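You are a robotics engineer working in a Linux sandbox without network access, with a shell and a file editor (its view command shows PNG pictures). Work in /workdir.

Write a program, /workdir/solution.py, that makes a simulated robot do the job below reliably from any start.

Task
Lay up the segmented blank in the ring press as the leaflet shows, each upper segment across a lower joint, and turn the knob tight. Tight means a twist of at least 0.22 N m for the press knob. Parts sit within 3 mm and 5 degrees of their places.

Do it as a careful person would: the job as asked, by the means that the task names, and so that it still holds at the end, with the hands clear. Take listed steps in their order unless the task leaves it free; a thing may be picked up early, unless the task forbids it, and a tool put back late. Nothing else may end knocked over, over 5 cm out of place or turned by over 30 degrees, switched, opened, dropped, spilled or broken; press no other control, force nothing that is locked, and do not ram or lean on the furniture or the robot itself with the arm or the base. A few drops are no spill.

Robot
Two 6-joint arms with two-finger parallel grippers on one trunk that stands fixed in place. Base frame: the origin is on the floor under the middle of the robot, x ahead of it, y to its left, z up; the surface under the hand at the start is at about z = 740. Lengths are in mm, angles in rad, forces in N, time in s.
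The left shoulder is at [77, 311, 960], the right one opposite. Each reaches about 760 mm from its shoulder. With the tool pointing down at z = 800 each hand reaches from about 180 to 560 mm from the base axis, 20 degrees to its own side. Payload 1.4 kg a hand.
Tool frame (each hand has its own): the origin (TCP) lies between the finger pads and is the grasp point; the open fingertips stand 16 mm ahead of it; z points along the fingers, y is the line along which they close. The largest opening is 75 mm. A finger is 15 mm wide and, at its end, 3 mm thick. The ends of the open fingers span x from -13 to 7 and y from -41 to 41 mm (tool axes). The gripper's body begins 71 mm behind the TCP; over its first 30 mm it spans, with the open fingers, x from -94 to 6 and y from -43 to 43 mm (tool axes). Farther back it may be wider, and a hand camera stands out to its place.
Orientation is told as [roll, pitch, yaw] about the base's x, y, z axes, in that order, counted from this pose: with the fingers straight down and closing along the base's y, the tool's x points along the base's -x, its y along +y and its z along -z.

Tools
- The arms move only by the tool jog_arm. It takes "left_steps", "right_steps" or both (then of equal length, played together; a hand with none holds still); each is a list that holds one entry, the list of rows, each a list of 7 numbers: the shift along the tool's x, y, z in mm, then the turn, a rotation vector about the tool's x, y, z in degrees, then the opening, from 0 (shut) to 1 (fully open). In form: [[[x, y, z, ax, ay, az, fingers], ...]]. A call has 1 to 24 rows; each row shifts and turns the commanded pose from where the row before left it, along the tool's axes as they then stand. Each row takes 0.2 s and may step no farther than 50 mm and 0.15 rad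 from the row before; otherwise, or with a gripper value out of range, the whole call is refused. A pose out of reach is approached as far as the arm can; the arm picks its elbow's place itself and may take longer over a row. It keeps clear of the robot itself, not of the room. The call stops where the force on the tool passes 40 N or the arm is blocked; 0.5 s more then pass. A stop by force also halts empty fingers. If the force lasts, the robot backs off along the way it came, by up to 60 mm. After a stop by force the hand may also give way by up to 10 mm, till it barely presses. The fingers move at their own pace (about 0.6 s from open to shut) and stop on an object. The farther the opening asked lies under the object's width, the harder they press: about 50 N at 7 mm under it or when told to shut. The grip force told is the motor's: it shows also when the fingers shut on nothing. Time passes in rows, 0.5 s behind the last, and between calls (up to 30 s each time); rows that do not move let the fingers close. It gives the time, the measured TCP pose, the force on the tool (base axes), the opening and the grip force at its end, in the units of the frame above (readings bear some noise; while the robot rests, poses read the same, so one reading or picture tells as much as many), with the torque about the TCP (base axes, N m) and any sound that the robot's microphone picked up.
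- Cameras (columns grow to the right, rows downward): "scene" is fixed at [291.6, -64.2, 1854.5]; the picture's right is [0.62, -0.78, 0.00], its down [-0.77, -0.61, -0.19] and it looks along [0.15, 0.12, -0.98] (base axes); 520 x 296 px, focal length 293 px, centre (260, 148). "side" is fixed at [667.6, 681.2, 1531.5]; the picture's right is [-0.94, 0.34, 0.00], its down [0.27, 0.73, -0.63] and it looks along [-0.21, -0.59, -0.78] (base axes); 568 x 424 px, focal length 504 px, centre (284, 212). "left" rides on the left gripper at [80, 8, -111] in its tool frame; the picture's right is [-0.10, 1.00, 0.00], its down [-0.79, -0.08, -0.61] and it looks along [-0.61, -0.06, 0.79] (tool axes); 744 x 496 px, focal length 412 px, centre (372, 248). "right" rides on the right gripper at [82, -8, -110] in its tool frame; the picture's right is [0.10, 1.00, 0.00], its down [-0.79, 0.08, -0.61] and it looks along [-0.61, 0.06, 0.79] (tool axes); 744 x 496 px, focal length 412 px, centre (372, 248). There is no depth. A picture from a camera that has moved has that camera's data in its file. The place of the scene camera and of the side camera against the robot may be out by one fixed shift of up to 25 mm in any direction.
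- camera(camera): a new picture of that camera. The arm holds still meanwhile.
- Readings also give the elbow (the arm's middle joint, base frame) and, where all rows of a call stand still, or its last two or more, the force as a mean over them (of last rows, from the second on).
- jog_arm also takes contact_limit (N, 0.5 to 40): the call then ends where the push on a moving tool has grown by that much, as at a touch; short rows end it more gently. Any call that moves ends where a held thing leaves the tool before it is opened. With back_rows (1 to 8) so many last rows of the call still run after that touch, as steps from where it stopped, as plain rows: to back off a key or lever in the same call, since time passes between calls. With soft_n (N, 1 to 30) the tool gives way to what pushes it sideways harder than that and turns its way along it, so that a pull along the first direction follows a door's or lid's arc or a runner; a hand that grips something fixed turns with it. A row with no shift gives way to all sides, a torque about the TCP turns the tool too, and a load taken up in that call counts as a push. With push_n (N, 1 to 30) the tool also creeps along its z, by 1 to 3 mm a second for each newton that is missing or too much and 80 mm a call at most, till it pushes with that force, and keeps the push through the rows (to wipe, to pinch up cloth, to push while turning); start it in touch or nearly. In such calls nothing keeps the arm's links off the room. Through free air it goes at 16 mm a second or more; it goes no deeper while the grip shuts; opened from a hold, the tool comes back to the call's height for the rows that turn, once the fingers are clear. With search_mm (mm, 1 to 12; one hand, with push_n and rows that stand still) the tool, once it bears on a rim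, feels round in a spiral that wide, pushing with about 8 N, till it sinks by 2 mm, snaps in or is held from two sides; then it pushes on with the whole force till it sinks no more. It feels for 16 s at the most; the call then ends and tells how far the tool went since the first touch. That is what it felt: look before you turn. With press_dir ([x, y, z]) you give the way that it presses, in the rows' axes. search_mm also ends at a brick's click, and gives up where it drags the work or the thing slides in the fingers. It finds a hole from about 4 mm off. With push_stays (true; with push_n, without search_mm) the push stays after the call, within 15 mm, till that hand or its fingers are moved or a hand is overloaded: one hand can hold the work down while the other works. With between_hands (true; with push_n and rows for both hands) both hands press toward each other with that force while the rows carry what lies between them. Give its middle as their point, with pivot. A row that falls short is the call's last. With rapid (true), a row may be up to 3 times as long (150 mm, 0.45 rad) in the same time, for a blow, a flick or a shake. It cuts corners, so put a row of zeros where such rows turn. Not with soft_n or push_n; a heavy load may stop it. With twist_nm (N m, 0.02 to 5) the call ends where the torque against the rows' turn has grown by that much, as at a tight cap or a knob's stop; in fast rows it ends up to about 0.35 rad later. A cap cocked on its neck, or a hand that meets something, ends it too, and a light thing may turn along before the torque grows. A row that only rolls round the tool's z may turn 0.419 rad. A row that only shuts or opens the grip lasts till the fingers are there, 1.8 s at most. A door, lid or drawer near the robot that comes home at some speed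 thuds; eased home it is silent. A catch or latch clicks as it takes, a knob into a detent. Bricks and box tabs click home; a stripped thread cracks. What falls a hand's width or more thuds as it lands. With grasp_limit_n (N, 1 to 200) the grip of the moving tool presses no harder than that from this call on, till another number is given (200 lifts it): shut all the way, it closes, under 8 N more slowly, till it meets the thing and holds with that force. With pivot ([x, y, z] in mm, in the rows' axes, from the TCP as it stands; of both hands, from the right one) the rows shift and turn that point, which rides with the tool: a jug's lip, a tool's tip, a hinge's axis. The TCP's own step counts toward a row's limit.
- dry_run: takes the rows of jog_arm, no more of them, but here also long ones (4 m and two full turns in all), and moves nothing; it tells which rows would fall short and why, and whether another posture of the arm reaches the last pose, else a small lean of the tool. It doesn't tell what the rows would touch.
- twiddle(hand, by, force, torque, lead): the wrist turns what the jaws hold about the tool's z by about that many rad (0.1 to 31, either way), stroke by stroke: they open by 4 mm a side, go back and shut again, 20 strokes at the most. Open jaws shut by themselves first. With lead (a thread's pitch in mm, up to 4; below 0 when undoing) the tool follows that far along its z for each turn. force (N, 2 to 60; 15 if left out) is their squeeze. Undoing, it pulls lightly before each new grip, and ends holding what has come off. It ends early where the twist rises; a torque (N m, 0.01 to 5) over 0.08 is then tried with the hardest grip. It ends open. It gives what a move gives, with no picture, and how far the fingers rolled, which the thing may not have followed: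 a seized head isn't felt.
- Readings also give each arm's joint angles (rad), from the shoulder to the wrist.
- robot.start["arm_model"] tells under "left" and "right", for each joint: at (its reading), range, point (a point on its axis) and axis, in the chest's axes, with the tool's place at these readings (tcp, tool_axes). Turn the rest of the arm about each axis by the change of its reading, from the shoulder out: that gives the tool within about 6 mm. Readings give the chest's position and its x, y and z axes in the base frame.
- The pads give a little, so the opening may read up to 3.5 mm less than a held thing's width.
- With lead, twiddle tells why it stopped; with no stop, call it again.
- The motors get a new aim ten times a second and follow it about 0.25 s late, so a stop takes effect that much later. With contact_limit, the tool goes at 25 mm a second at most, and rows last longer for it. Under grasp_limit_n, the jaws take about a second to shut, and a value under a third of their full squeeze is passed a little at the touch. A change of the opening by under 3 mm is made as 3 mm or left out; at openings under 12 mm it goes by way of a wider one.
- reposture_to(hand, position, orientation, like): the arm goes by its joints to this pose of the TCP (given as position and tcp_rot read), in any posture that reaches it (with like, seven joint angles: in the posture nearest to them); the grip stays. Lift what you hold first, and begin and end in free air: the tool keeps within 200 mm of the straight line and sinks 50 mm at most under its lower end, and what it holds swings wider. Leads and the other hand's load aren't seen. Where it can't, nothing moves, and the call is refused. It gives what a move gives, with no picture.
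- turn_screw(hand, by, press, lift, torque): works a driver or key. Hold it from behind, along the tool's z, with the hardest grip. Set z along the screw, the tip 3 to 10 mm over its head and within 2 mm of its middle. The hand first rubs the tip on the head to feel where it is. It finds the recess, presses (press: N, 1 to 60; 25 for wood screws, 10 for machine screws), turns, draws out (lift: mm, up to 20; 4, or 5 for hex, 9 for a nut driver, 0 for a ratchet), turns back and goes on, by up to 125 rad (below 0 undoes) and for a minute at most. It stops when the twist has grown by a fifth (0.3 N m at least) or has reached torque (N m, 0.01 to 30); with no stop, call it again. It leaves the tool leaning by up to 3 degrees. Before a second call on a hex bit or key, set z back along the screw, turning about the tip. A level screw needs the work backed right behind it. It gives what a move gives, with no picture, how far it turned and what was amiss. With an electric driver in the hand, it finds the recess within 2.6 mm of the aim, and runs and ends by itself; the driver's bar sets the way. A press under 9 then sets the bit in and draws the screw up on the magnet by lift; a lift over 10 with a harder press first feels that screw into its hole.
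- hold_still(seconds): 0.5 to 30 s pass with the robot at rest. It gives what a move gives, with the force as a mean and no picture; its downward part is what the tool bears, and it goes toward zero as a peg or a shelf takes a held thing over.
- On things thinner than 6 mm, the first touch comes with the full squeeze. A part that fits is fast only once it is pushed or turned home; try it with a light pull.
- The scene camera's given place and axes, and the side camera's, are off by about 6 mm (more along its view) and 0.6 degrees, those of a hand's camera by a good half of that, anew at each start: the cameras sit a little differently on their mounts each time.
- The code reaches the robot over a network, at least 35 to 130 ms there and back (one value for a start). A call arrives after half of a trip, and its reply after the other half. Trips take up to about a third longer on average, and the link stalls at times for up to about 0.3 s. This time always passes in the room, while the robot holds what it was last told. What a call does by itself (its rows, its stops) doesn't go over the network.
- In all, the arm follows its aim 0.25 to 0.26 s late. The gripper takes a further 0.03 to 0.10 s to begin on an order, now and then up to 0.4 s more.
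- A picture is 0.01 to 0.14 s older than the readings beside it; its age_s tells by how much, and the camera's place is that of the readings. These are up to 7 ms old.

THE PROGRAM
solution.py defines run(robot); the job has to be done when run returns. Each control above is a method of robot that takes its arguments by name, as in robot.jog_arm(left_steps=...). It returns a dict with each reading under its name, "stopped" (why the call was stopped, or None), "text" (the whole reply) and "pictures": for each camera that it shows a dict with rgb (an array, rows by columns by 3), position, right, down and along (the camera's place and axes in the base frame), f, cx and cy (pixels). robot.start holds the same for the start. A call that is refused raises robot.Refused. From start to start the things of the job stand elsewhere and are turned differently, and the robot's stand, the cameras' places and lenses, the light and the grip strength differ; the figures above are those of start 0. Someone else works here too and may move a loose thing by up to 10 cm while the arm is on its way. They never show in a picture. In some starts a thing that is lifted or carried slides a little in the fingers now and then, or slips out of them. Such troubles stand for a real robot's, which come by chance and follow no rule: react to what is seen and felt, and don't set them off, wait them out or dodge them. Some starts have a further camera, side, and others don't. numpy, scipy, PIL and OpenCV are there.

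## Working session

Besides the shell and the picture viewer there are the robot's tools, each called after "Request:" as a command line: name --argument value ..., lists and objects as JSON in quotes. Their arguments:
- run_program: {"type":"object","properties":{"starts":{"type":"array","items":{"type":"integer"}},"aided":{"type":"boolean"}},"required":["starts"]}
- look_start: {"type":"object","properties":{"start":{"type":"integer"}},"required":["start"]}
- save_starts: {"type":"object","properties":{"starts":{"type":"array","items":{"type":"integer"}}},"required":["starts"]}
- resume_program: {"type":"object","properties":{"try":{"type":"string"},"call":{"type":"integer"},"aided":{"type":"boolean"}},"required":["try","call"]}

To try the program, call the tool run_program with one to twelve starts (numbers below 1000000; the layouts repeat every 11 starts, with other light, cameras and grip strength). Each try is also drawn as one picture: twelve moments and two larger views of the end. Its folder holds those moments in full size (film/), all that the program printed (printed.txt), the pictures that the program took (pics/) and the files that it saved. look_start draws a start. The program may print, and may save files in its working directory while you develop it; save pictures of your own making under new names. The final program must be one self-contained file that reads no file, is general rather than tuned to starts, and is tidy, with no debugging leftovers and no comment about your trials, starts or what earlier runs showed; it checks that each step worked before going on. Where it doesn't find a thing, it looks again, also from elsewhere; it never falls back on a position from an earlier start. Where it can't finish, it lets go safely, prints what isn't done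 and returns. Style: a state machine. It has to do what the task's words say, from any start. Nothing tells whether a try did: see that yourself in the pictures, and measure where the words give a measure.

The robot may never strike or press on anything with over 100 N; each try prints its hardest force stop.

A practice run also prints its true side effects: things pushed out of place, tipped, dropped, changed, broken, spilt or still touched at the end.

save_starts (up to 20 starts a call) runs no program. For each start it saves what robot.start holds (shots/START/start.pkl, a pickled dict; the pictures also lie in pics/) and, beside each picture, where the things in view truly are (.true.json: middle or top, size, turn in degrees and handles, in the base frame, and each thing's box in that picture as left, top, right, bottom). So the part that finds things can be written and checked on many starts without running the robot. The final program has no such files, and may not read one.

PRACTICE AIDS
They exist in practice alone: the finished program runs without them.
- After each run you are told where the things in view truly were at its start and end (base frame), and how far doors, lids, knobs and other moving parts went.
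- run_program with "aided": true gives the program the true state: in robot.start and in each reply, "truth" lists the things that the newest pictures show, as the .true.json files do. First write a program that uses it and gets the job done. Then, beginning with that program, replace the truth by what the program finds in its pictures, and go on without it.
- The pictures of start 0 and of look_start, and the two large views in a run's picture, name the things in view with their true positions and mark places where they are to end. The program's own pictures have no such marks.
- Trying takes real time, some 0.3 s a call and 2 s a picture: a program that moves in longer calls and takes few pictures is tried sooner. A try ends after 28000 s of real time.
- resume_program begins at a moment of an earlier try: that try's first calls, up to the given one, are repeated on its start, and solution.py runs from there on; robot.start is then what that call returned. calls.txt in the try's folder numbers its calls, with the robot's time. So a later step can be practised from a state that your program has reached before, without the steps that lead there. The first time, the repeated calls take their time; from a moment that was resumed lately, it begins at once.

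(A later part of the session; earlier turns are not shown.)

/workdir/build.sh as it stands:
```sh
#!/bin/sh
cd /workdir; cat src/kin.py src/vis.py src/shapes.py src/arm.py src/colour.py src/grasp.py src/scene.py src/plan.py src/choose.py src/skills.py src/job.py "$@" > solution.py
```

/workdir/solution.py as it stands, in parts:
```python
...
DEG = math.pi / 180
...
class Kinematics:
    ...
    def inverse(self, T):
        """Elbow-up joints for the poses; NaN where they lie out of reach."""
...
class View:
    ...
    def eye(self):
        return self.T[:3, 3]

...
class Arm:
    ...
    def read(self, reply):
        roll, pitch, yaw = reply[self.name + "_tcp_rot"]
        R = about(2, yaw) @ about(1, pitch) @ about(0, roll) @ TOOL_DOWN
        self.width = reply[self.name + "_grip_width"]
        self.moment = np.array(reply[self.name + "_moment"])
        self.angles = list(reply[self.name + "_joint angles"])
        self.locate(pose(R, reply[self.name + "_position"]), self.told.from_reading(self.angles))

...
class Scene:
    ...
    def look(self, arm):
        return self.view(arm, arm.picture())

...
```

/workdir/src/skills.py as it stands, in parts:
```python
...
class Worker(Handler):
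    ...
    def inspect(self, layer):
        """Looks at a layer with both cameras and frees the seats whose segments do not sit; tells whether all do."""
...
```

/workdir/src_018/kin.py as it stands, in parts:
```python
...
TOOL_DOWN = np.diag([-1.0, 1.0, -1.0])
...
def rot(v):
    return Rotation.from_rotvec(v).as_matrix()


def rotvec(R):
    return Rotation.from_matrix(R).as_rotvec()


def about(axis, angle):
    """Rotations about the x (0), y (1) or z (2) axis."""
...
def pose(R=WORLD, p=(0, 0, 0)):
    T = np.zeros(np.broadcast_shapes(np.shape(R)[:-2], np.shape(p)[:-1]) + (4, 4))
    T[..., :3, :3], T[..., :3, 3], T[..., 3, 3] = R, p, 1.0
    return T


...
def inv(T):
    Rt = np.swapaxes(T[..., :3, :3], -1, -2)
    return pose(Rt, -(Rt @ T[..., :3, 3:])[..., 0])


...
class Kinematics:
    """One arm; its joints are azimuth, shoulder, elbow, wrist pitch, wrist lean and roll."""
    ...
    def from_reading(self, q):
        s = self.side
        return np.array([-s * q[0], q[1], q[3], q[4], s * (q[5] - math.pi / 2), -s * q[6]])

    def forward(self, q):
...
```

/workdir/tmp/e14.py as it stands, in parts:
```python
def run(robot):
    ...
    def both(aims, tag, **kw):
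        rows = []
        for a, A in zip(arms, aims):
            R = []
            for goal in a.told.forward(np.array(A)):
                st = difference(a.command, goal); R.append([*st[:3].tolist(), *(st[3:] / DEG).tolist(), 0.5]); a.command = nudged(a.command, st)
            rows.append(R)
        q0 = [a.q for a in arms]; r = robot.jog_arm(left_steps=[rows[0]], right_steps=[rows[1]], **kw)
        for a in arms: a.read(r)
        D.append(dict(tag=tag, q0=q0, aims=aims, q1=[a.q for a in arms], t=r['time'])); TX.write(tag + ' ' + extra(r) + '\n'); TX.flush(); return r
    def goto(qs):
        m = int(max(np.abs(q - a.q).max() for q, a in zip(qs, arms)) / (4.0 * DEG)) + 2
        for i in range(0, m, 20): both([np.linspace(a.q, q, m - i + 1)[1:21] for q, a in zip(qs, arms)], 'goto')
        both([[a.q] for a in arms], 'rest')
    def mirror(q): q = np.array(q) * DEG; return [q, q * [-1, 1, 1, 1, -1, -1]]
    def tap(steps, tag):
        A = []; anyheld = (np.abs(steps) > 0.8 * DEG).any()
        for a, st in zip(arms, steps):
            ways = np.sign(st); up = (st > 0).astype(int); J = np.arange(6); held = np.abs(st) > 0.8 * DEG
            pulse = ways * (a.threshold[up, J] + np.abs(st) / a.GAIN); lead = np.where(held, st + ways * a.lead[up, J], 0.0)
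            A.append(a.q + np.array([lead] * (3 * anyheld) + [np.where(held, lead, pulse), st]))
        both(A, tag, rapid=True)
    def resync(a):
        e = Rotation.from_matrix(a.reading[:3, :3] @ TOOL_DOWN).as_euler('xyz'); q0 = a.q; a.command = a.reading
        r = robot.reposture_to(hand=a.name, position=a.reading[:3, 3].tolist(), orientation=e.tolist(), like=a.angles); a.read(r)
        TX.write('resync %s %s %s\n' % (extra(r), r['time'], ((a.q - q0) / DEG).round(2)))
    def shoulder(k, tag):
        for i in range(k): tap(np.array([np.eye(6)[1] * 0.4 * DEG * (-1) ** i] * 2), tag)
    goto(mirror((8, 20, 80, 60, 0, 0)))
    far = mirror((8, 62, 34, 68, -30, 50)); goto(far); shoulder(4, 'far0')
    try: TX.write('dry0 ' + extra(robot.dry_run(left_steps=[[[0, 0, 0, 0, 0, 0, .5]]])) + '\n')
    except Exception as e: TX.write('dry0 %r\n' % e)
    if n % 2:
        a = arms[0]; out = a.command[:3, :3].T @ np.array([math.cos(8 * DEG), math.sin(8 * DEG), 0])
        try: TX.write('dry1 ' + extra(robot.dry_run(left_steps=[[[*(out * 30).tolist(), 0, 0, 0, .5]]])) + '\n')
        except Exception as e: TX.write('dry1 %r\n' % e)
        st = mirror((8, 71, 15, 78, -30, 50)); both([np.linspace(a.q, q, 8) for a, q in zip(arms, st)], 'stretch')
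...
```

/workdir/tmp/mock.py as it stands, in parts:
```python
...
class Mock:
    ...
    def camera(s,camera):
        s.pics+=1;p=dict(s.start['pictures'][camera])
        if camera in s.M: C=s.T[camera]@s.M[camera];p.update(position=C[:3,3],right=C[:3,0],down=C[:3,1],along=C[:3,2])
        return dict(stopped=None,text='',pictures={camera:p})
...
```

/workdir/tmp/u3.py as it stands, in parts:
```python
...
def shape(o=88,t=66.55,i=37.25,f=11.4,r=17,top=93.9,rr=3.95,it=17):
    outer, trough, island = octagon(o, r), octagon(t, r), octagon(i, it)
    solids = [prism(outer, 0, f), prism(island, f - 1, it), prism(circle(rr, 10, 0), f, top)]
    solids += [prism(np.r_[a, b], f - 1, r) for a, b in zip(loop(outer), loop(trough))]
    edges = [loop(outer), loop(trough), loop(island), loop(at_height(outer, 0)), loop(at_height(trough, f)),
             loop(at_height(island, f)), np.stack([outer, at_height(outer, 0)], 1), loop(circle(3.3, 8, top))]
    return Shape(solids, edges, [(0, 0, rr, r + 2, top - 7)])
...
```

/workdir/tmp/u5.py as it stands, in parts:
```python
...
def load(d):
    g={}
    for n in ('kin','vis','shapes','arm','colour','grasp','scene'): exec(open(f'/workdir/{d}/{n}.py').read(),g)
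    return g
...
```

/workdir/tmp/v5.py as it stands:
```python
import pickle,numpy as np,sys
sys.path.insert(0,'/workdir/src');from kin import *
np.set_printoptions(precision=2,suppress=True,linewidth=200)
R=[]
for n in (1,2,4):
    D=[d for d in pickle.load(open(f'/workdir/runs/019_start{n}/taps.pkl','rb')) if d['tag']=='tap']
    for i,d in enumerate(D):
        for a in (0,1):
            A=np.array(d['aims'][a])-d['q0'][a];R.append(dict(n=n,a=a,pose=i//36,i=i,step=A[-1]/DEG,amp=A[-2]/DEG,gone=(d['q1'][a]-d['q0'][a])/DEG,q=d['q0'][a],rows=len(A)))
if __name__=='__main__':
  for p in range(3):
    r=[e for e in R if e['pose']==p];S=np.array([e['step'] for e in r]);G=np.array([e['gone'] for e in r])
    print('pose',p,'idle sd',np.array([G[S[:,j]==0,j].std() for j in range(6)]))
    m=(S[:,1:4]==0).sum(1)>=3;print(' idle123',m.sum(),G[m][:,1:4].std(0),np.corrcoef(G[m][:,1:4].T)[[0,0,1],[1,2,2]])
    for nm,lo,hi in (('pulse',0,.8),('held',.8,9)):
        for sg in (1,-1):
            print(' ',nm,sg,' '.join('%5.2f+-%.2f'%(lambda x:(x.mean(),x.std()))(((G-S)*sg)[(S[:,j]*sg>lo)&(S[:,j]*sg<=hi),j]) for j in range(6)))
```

```bash
cd /workdir/tmp && cat > v6.py <<'E'
from v5 import *
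import cv2
from plot import panel,grid
import inspect;print(inspect.signature(panel),inspect.signature(grid))
for j in range(6):
  for p in range(3):
    out=''
    for sg in (1,-1):
        r=[e for e in R if e['pose']==p and 0<e['step'][j]*sg<=.8];A=np.array([e['amp'] for e in r]);y=np.array([e['gone'][j] for e in r])*sg
        ids=np.array([[e['n']==n and e['a']==a for n in (1,2,4) for a in (0,1)] for e in r],float);res=[]
        for X in (np.c_[A[:,j]*sg,np.ones(len(r))],np.c_[A[:,j]*sg,ids],np.c_[A*sg,ids]):
            c=np.linalg.lstsq(X,y,rcond=None)[0];res.append(np.sqrt(((y-X@c)**2).sum()/(len(y)-X.shape[1])))
            if X.shape[1]==2: g=c[0];th=-c[1]/c[0]
        out+=' | n%d g%.2f th%.2f sd %s c%s'%(len(r),g,th,np.array(res),c[:6])
    print(j,p,out)
E
python3 v6.py
```

```text
(series, title='', w=500, h=360, line=True) (ims, cols, out='/workdir/tmp/m.png')
0 0  | n61 g0.65 th0.85 sd [0.1 0.1 0.1] c[ 0.65 -0.01 -0.02 -0.01  0.01 -0.01] | n63 g0.66 th0.90 sd [0.12 0.11 0.11] c[ 0.61  0.   -0.01 -0.   -0.01 -0.  ]
0 1  | n54 g0.63 th0.84 sd [0.12 0.1  0.1 ] c[ 0.62 -0.    0.    0.01  0.01 -0.01] | n55 g0.60 th0.81 sd [0.12 0.09 0.1 ] c[ 0.59  0.    0.   -0.    0.   -0.01]
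0 2  | n54 g0.65 th0.80 sd [0.13 0.11 0.11] c[ 0.63  0.01 -0.01  0.01 -0.01  0.01] | n67 g0.66 th0.95 sd [0.16 0.11 0.11] c[ 0.59  0.   -0.   -0.01 -0.01  0.  ]
1 0  | n46 g0.48 th2.18 sd [0.22 0.2  0.21] c[-0.01  0.46 -0.02 -0.01  0.02  0.01] | n59 g0.49 th2.56 sd [0.2  0.21 0.21] c[0.   0.51 0.   0.01 0.01 0.04]
1 1  | n30 g0.52 th2.11 sd [0.22 0.21 0.22] c[-0.01  0.61 -0.02  0.04  0.01  0.04] | n76 g0.54 th2.65 sd [0.18 0.18 0.17] c[-0.    0.59 -0.02 -0.01 -0.01 -0.03]
1 2  | n51 g0.82 th2.10 sd [0.22 0.21 0.21] c[ 0.02  0.92 -0.05  0.03  0.   -0.01] | n59 g0.82 th2.46 sd [0.19 0.19 0.18] c[-0.    0.8  -0.03  0.    0.02 -0.04]
2 0  | n31 g0.98 th0.92 sd [0.62 0.58 0.62] c[-0.03  0.    0.99  0.09  0.04 -0.03] | n80 g0.41 th1.28 sd [0.46 0.43 0.42] c[-0.08 -0.04  0.52 -0.02  0.03 -0.01]
2 1  | n45 g0.89 th0.97 sd [0.51 0.46 0.47] c[-0.01  0.06  0.76  0.06  0.05 -0.  ] | n70 g0.60 th1.40 sd [0.35 0.32 0.32] c[ 0.04  0.    0.53 -0.    0.03 -0.04]
2 2  | n46 g0.63 th0.73 sd [0.33 0.32 0.33] c[-0.05 -0.01  0.53 -0.01 -0.02 -0.01] | n80 g0.62 th1.45 sd [0.27 0.26 0.26] c[-0.01 -0.02  0.63  0.01  0.01 -0.01]
3 0  | n55 g0.54 th0.97 sd [0.31 0.29 0.3 ] c[ 0.03 -0.01 -0.01  0.49 -0.01 -0.  ] | n46 g0.58 th1.10 sd [0.35 0.36 0.36] c[ 0.09 -0.01  0.02  0.69 -0.02 -0.05]
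3 1  | n65 g0.41 th0.88 sd [0.21 0.21 0.22] c[-0.    0.01  0.    0.42 -0.01  0.01] | n50 g0.59 th1.26 sd [0.28 0.28 0.29] c[ 0.03 -0.03 -0.03  0.62 -0.01  0.01]
3 2  | n55 g0.56 th1.01 sd [0.22 0.2  0.2 ] c[ 0.03 -0.    0.01  0.59 -0.01  0.  ] | n55 g0.44 th0.79 sd [0.2  0.17 0.17] c[ 0.01  0.02  0.01  0.48 -0.03 -0.01]
4 0  | n51 g0.51 th1.24 sd [0.1  0.08 0.08] c[ 0.   -0.    0.01  0.    0.51  0.  ] | n57 g0.49 th1.23 sd [0.12 0.1  0.1 ] c[-0.01  0.01  0.01 -0.    0.49 -0.  ]
4 1  | n52 g0.45 th1.02 sd [0.15 0.12 0.12] c[-0.03  0.   -0.    0.    0.46  0.  ] | n66 g0.50 th1.11 sd [0.11 0.1  0.1 ] c[-0.01 -0.    0.01 -0.    0.49  0.  ]
4 2  | n55 g0.49 th1.01 sd [0.14 0.1  0.1 ] c[-0.02 -0.    0.    0.01  0.46 -0.01] | n56 g0.49 th1.03 sd [0.1  0.09 0.09] c[-0.    0.01 -0.   -0.01  0.47  0.  ]
5 0  | n59 g0.57 th0.99 sd [0.12 0.11 0.11] c[-0.01  0.01 -0.01 -0.01 -0.    0.57] | n50 g0.49 th0.75 sd [0.15 0.14 0.14] c[-0.   -0.01 -0.02 -0.   -0.01  0.5 ]
5 1  | n62 g0.53 th0.86 sd [0.1 0.1 0.1] c[ 0.    0.01 -0.    0.01 -0.    0.52] | n54 g0.56 th0.94 sd [0.11 0.09 0.08] c[-0.02 -0.01 -0.01 -0.01 -0.    0.53]
5 2  | n50 g0.53 th0.81 sd [0.11 0.09 0.1 ] c[-0.   -0.01 -0.01  0.    0.01  0.53] | n66 g0.49 th0.86 sd [0.12 0.11 0.11] c[-0.01  0.01 -0.02  0.   -0.01  0.52]
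```

```bash
cd /workdir && python3 - <<'E'
s=open('tmp/e14.py').read()
i=s.index("    goto(mirror((8, 20, 80")
s=s[:i]+'''    def look():
        p = robot.camera(camera='left')['pictures']['left']; D[-1]['cam'] = {k: v for k, v in p.items() if k != 'rgb'}
    goto(mirror((8, 20, 80, 60, 0, 0)))
    for nominal in ((8, 62, 34, 68, -30, 50), (8, 45, 62, 42, 25, -40)):
        qs = mirror(nominal); goto(qs)
        for i in range(3): both([[a.told.inverse(a.command)] for a in arms], 'still'); look()
        for i in range(8): tap(np.array([np.eye(6)[1] * 0.4 * DEG * (-1) ** i] * 2), 'shoulder'); look()
        for i in range(4): tap(np.array([np.eye(6)[5] * 0.4 * DEG * (-1) ** i] * 2), 'roll'); look()
    pickle.dump(D, open('taps.pkl', 'wb'))
'''
s=s.replace("t=r['time']))","t=r['time'], raw={k: v for k, v in r.items() if k not in ('pictures', 'text')}))")
open('tmp/e15.py','w').write(s)
E
./build.sh tmp/harness.py tmp/e15.py && cd /tmp/mock/start1 && python3 - <<'E'
import sys;sys.path.insert(0,'/workdir/tmp')
import mock,runpy,numpy as np
m=mock.Mock(1);g=runpy.run_path('/workdir/solution.py');g['run'](m);print(m.calls,m.t)
E
```

```text
37 43.00000000000001
```

Request:
run_program --starts '[1]'

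```text
start 1: the program ran to its end; ended at 45 s after 67 calls; force stops 0; side effects: none; picture: runs/020_start1/film.png
truly, at the start (base frame, mm): ring press middle [570.0, -40.0, 796.0], turned -89.0 degrees; walnut segment middle [455.0, 92.0, 760.0], turned -78.0 degrees; walnut segment middle [346.0, -60.0, 751.0], turned 62.0 degrees; walnut segment middle [345.0, 334.0, 751.0], turned 164.0 degrees; walnut segment middle [446.0, 357.0, 760.0], turned -75.0 degrees; walnut segment middle [363.0, -195.0, 751.0], turned 63.0 degrees; walnut segment middle [427.0, 14.0, 760.0], turned -18.0 degrees; walnut segment middle [466.0, -446.0, 759.0], turned -134.0 degrees; walnut segment middle [441.0, -307.0, 760.0], turned 132.0 degrees; maple segment middle [700.0, 68.0, 760.0], turned 175.0 degrees; maple segment middle [586.0, 164.0, 760.0], turned -131.0 degrees; maple segment middle [541.0, 320.0, 760.0], turned 79.0 degrees; maple segment middle [703.0, 237.0, 760.0], turned -80.0 degrees; padauk segment middle [702.0, -13.0, 760.0], turned -71.0 degrees; padauk segment middle [574.0, -185.0, 760.0], turned -1.0 degrees; padauk segment middle [530.0, -280.0, 760.0], turned -89.0 degrees
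truly, at the end (base frame, mm): ring press middle [570.0, -40.0, 796.0], turned -89.0 degrees; walnut segment middle [455.0, 92.0, 760.0], turned -78.0 degrees; walnut segment middle [346.0, -60.0, 751.0], turned 62.0 degrees; walnut segment middle [345.0, 334.0, 751.0], turned 164.0 degrees; walnut segment middle [446.0, 357.0, 760.0], turned -75.0 degrees; walnut segment middle [363.0, -195.0, 751.0], turned 63.0 degrees; walnut segment middle [427.0, 14.0, 760.0], turned -18.0 degrees; walnut segment middle [466.0, -446.0, 759.0], turned -134.0 degrees; walnut segment middle [441.0, -307.0, 760.0], turned 132.0 degrees; maple segment middle [700.0, 68.0, 760.0], turned 175.0 degrees; maple segment middle [586.0, 164.0, 760.0], turned -131.0 degrees; maple segment middle [541.0, 320.0, 760.0], turned 79.0 degrees; maple segment middle [703.0, 237.0, 760.0], turned -80.0 degrees; padauk segment middle [702.0, -13.0, 760.0], turned -71.0 degrees; padauk segment middle [574.0, -185.0, 760.0], turned -1.0 degrees; padauk segment middle [530.0, -280.0, 760.0], turned -89.0 degrees
```

```bash
cd /workdir && cat > tmp/v7.py <<'E'
import pickle,numpy as np,sys
sys.path.insert(0,'/workdir/src');from kin import *
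np.set_printoptions(precision=2,suppress=True,linewidth=220,formatter={'float':lambda x:'%6.2f'%x})
K=Kinematics(1);D=[d for d in pickle.load(open('/workdir/runs/020_start1/taps.pkl','rb')) if 'cam' in d];X=[]
for i,d in enumerate(D):
    r=d['raw'];q=K.from_reading(r['left_joint angles']);e=r['left_tcp_rot'];T=pose(about(2,e[2])@about(1,e[1])@about(0,e[0])@TOOL_DOWN,r['left_position']);p=d['cam']
    C=pose(rot(rotvec(np.c_[p['right'],p['down'],p['along']])),p['position']);F=K.forward(q)
    f=lambda M:np.r_[M[:3,3],rotvec(M[:3,:3])/DEG];X.append([f(inv(F)@T),f(inv(T)@C),f(inv(F)@C)]);d.update(q=q,T=T,C=C)
X=np.array(X);print(X[:15].std(0));print(X[15:].std(0));print(X[:15].mean(0));print(X[15:].mean(0))
m=X[:,2].mean(0);M=pose(rot(m[3:]*DEG),m[:3])
for d in D: print(d['tag'][:5],d['q']/DEG,(K.inverse(d['T'])-d['q'])[1:4]/DEG,(K.inverse(d['C']@inv(M))-d['q'])[1:4]/DEG,np.array(d['raw']['left_elbow'])[2])
E
python3 tmp/v7.py
```

```text
[[  0.33   0.31   0.28   0.09   0.05   0.05]
 [  0.30   0.13   0.22   0.07   0.05   0.03]
 [  0.39   0.16   0.32   0.07   0.07   0.06]]
[[  0.39   0.36   0.29   0.06   0.06   0.04]
 [  0.18   0.15   0.14   0.05   0.04   0.02]
 [  0.30   0.29   0.24   0.03   0.07   0.05]]
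[[  0.17   0.25  -0.18  -0.04  -0.00  -0.03]
 [ 81.33   8.11 -110.60 -28.49 -31.34  91.75]
 [ 81.51   8.24 -110.78 -28.52 -31.30  91.73]]
[[ -0.08  -0.12   0.00  -0.01  -0.04   0.01]
 [ 80.58   8.63 -110.04 -28.47 -31.31  91.73]
 [ 80.57   8.51 -109.98 -28.51 -31.33  91.73]]
still [  8.08  60.91  33.80  68.30 -29.21  49.50] [ -0.10   0.14  -0.16] [ -0.37   0.64  -0.31] 1089.1
still [  8.08  60.91  33.80  68.30 -29.21  49.50] [ -0.16   0.26  -0.22] [ -0.36   0.62  -0.30] 1089.1
still [  8.08  60.91  33.80  68.30 -29.21  49.50] [ -0.17   0.30  -0.25] [ -0.35   0.60  -0.28] 1089.1
shoul [  8.08  60.68  34.78  67.90 -29.09  49.50] [  0.23  -0.28   0.28] [ -0.11   0.40  -0.06] 1089.1
shoul [  8.19  60.62  34.78  68.01 -29.09  49.50] [ -0.11   0.18  -0.15] [ -0.30   0.54  -0.22] 1089.9
shoul [  8.31  60.22  36.38  67.32 -29.09  49.50] [ -0.04   0.01  -0.02] [ -0.26   0.46  -0.18] 1091.0
shoul [  8.31  60.50  35.98  67.78 -29.09  49.50] [ -0.01   0.05   0.01] [ -0.19   0.12  -0.10] 1090.1
shoul [  8.19  60.28  36.33  67.49 -29.09  49.50] [  0.01  -0.01  -0.04] [ -0.17   0.36  -0.15] 1091.0
shoul [  8.19  60.28  36.10  67.61 -29.09  49.50] [  0.18  -0.35   0.17] [ -0.15   0.33  -0.15] 1091.0
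shoul [  8.19  60.22  36.61  67.38 -29.21  49.50] [ -0.03   0.04  -0.03] [ -0.20   0.33  -0.15] 1091.0
shoul [  8.19  60.10  36.61  67.38 -29.21  49.50] [  0.05  -0.17   0.12] [ -0.25   0.43  -0.17] 1091.9
roll [  8.08  60.10  36.61  67.38 -29.21  50.19] [ -0.01  -0.01   0.02] [ -0.14   0.23  -0.06] 1091.9
roll [  8.19  59.99  36.73  67.32 -29.21  49.50] [ -0.04   0.13  -0.07] [ -0.25   0.57  -0.23] 1091.9
roll [  8.19  60.10  36.61  67.38 -29.21  50.19] [  0.11  -0.25   0.18] [ -0.26   0.46  -0.18] 1092.2
roll [  8.19  59.99  36.78  67.32 -29.21  49.62] [ -0.06   0.17  -0.14] [ -0.20   0.40  -0.18] 1092.0
still [  8.19  46.52  61.48  42.63  23.90 -39.42] [  0.05  -0.07  -0.01] [  0.09  -0.19   0.01] 1141.9
still [  8.19  46.52  61.48  42.63  23.90 -39.42] [  0.06  -0.05  -0.04] [  0.08  -0.14  -0.01] 1141.9
still [  8.19  46.52  61.48  42.63  23.90 -39.42] [  0.03  -0.00  -0.06] [  0.09  -0.16  -0.00] 1141.9
shoul [  8.19  46.81  61.42  42.63  23.90 -39.48] [  0.02  -0.02   0.01] [  0.10  -0.14   0.03] 1141.0
shoul [  8.19  46.70  61.31  42.69  23.90 -39.48] [  0.07  -0.07   0.06] [  0.11  -0.07  -0.00] 1141.0
shoul [  8.19  47.33  61.19  42.69  23.90 -39.48] [ -0.01   0.09  -0.00] [ -0.00   0.05  -0.00] 1138.8
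shoul [  8.19  47.10  61.42  42.69  23.90 -39.48] [  0.08  -0.24   0.13] [  0.13  -0.22   0.02] 1140.0
shoul [  8.08  47.33  61.31  42.69  23.90 -39.48] [ -0.11   0.16  -0.14] [  0.05  -0.17   0.07] 1139.1
shoul [  8.08  47.10  61.19  42.69  23.90 -39.48] [  0.05   0.00   0.03] [  0.13  -0.13   0.08] 1140.1
shoul [  8.19  48.41  60.68  42.80  23.90 -39.48] [  0.01   0.01   0.06] [  0.14  -0.23   0.13] 1135.0
shoul [  8.19  48.30  60.62  42.91  23.90 -39.48] [  0.02   0.01  -0.07] [  0.13  -0.11  -0.04] 1136.1
roll [  8.19  48.30  60.62  42.91  23.90 -38.67] [  0.03   0.01  -0.09] [  0.09  -0.08  -0.04] 1135.0
roll [  8.19  48.41  60.62  42.91  23.90 -39.30] [ -0.07  -0.01  -0.09] [  0.05  -0.22   0.03] 1135.0
roll [  8.19  48.41  60.62  42.91  23.90 -38.62] [ -0.07  -0.04  -0.07] [  0.02  -0.16  -0.02] 1135.0
roll [  8.19  48.30  60.68  42.80  23.90 -39.19] [  0.07  -0.14   0.10] [  0.12  -0.20   0.07] 1136.0
```

```bash
cd /workdir && wc -l src/*.py && ls tmp | tr '\n' ' ' && cat build.sh
```

```text
   223 src/arm.py
   244 src/choose.py
    69 src/colour.py
    63 src/devarm.py
    34 src/grasp.py
   235 src/job.py
   159 src/kin.py
   123 src/plan.py
   368 src/scene.py
    97 src/shapes.py
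   584 src/skills.py
   291 src/vis.py
  2490 total
D.pkl a3.py b1.py b10.py b11.py b12.py b13.py b2.py b3.py b4.py b5.py b6.py b7.py b8.py b9.py c1.py c2.py cal.pkl dev.py e1.py e10.py e11.py e12.py e13.py e14.py e15.py e2.py e3.py e4.py e5.py e6.py e7.py e8.py e9.py ed.py ed1.py f1.py f2.py g1.py harness.py holds.py k0.py k1.py k2.py kin_old.py lg.sh lm.py m.png m0.png m2.png m8.png mock.py mont.py o1.txt o2.txt off.py off0.pkl off1.pkl off10.pkl off2.pkl off3.pkl off4.pkl off5.pkl off6.pkl off7.pkl off8.pkl off9.pkl p1.py p2.py p3.py plot.py q1.py q2.py q3.py q4.py q5.py q6.py q7.py q8.py r1.py r18.py r2.py rp.py s1.py s2.py scene0.pkl scene1.pkl scene10.pkl scene2.pkl scene3.pkl scene4.pkl scene5.pkl scene6.pkl scene7.pkl scene8.pkl scene9.pkl show.py sv.py t1.py u1.py u10.py u11.py u12.py u13.py u2.py u3.py u4.py u5.py u6.py u7.py u8.py u9.py v1.py v2.py v3.py v4.py v5.py v6.py v7.py x1.py x2.py #!/bin/sh
cd /workdir; cat src/kin.py src/vis.py src/shapes.py src/arm.py src/colour.py src/grasp.py src/scene.py src/plan.py src/choose.py src/skills.py src/job.py "$@" > solution.py
```

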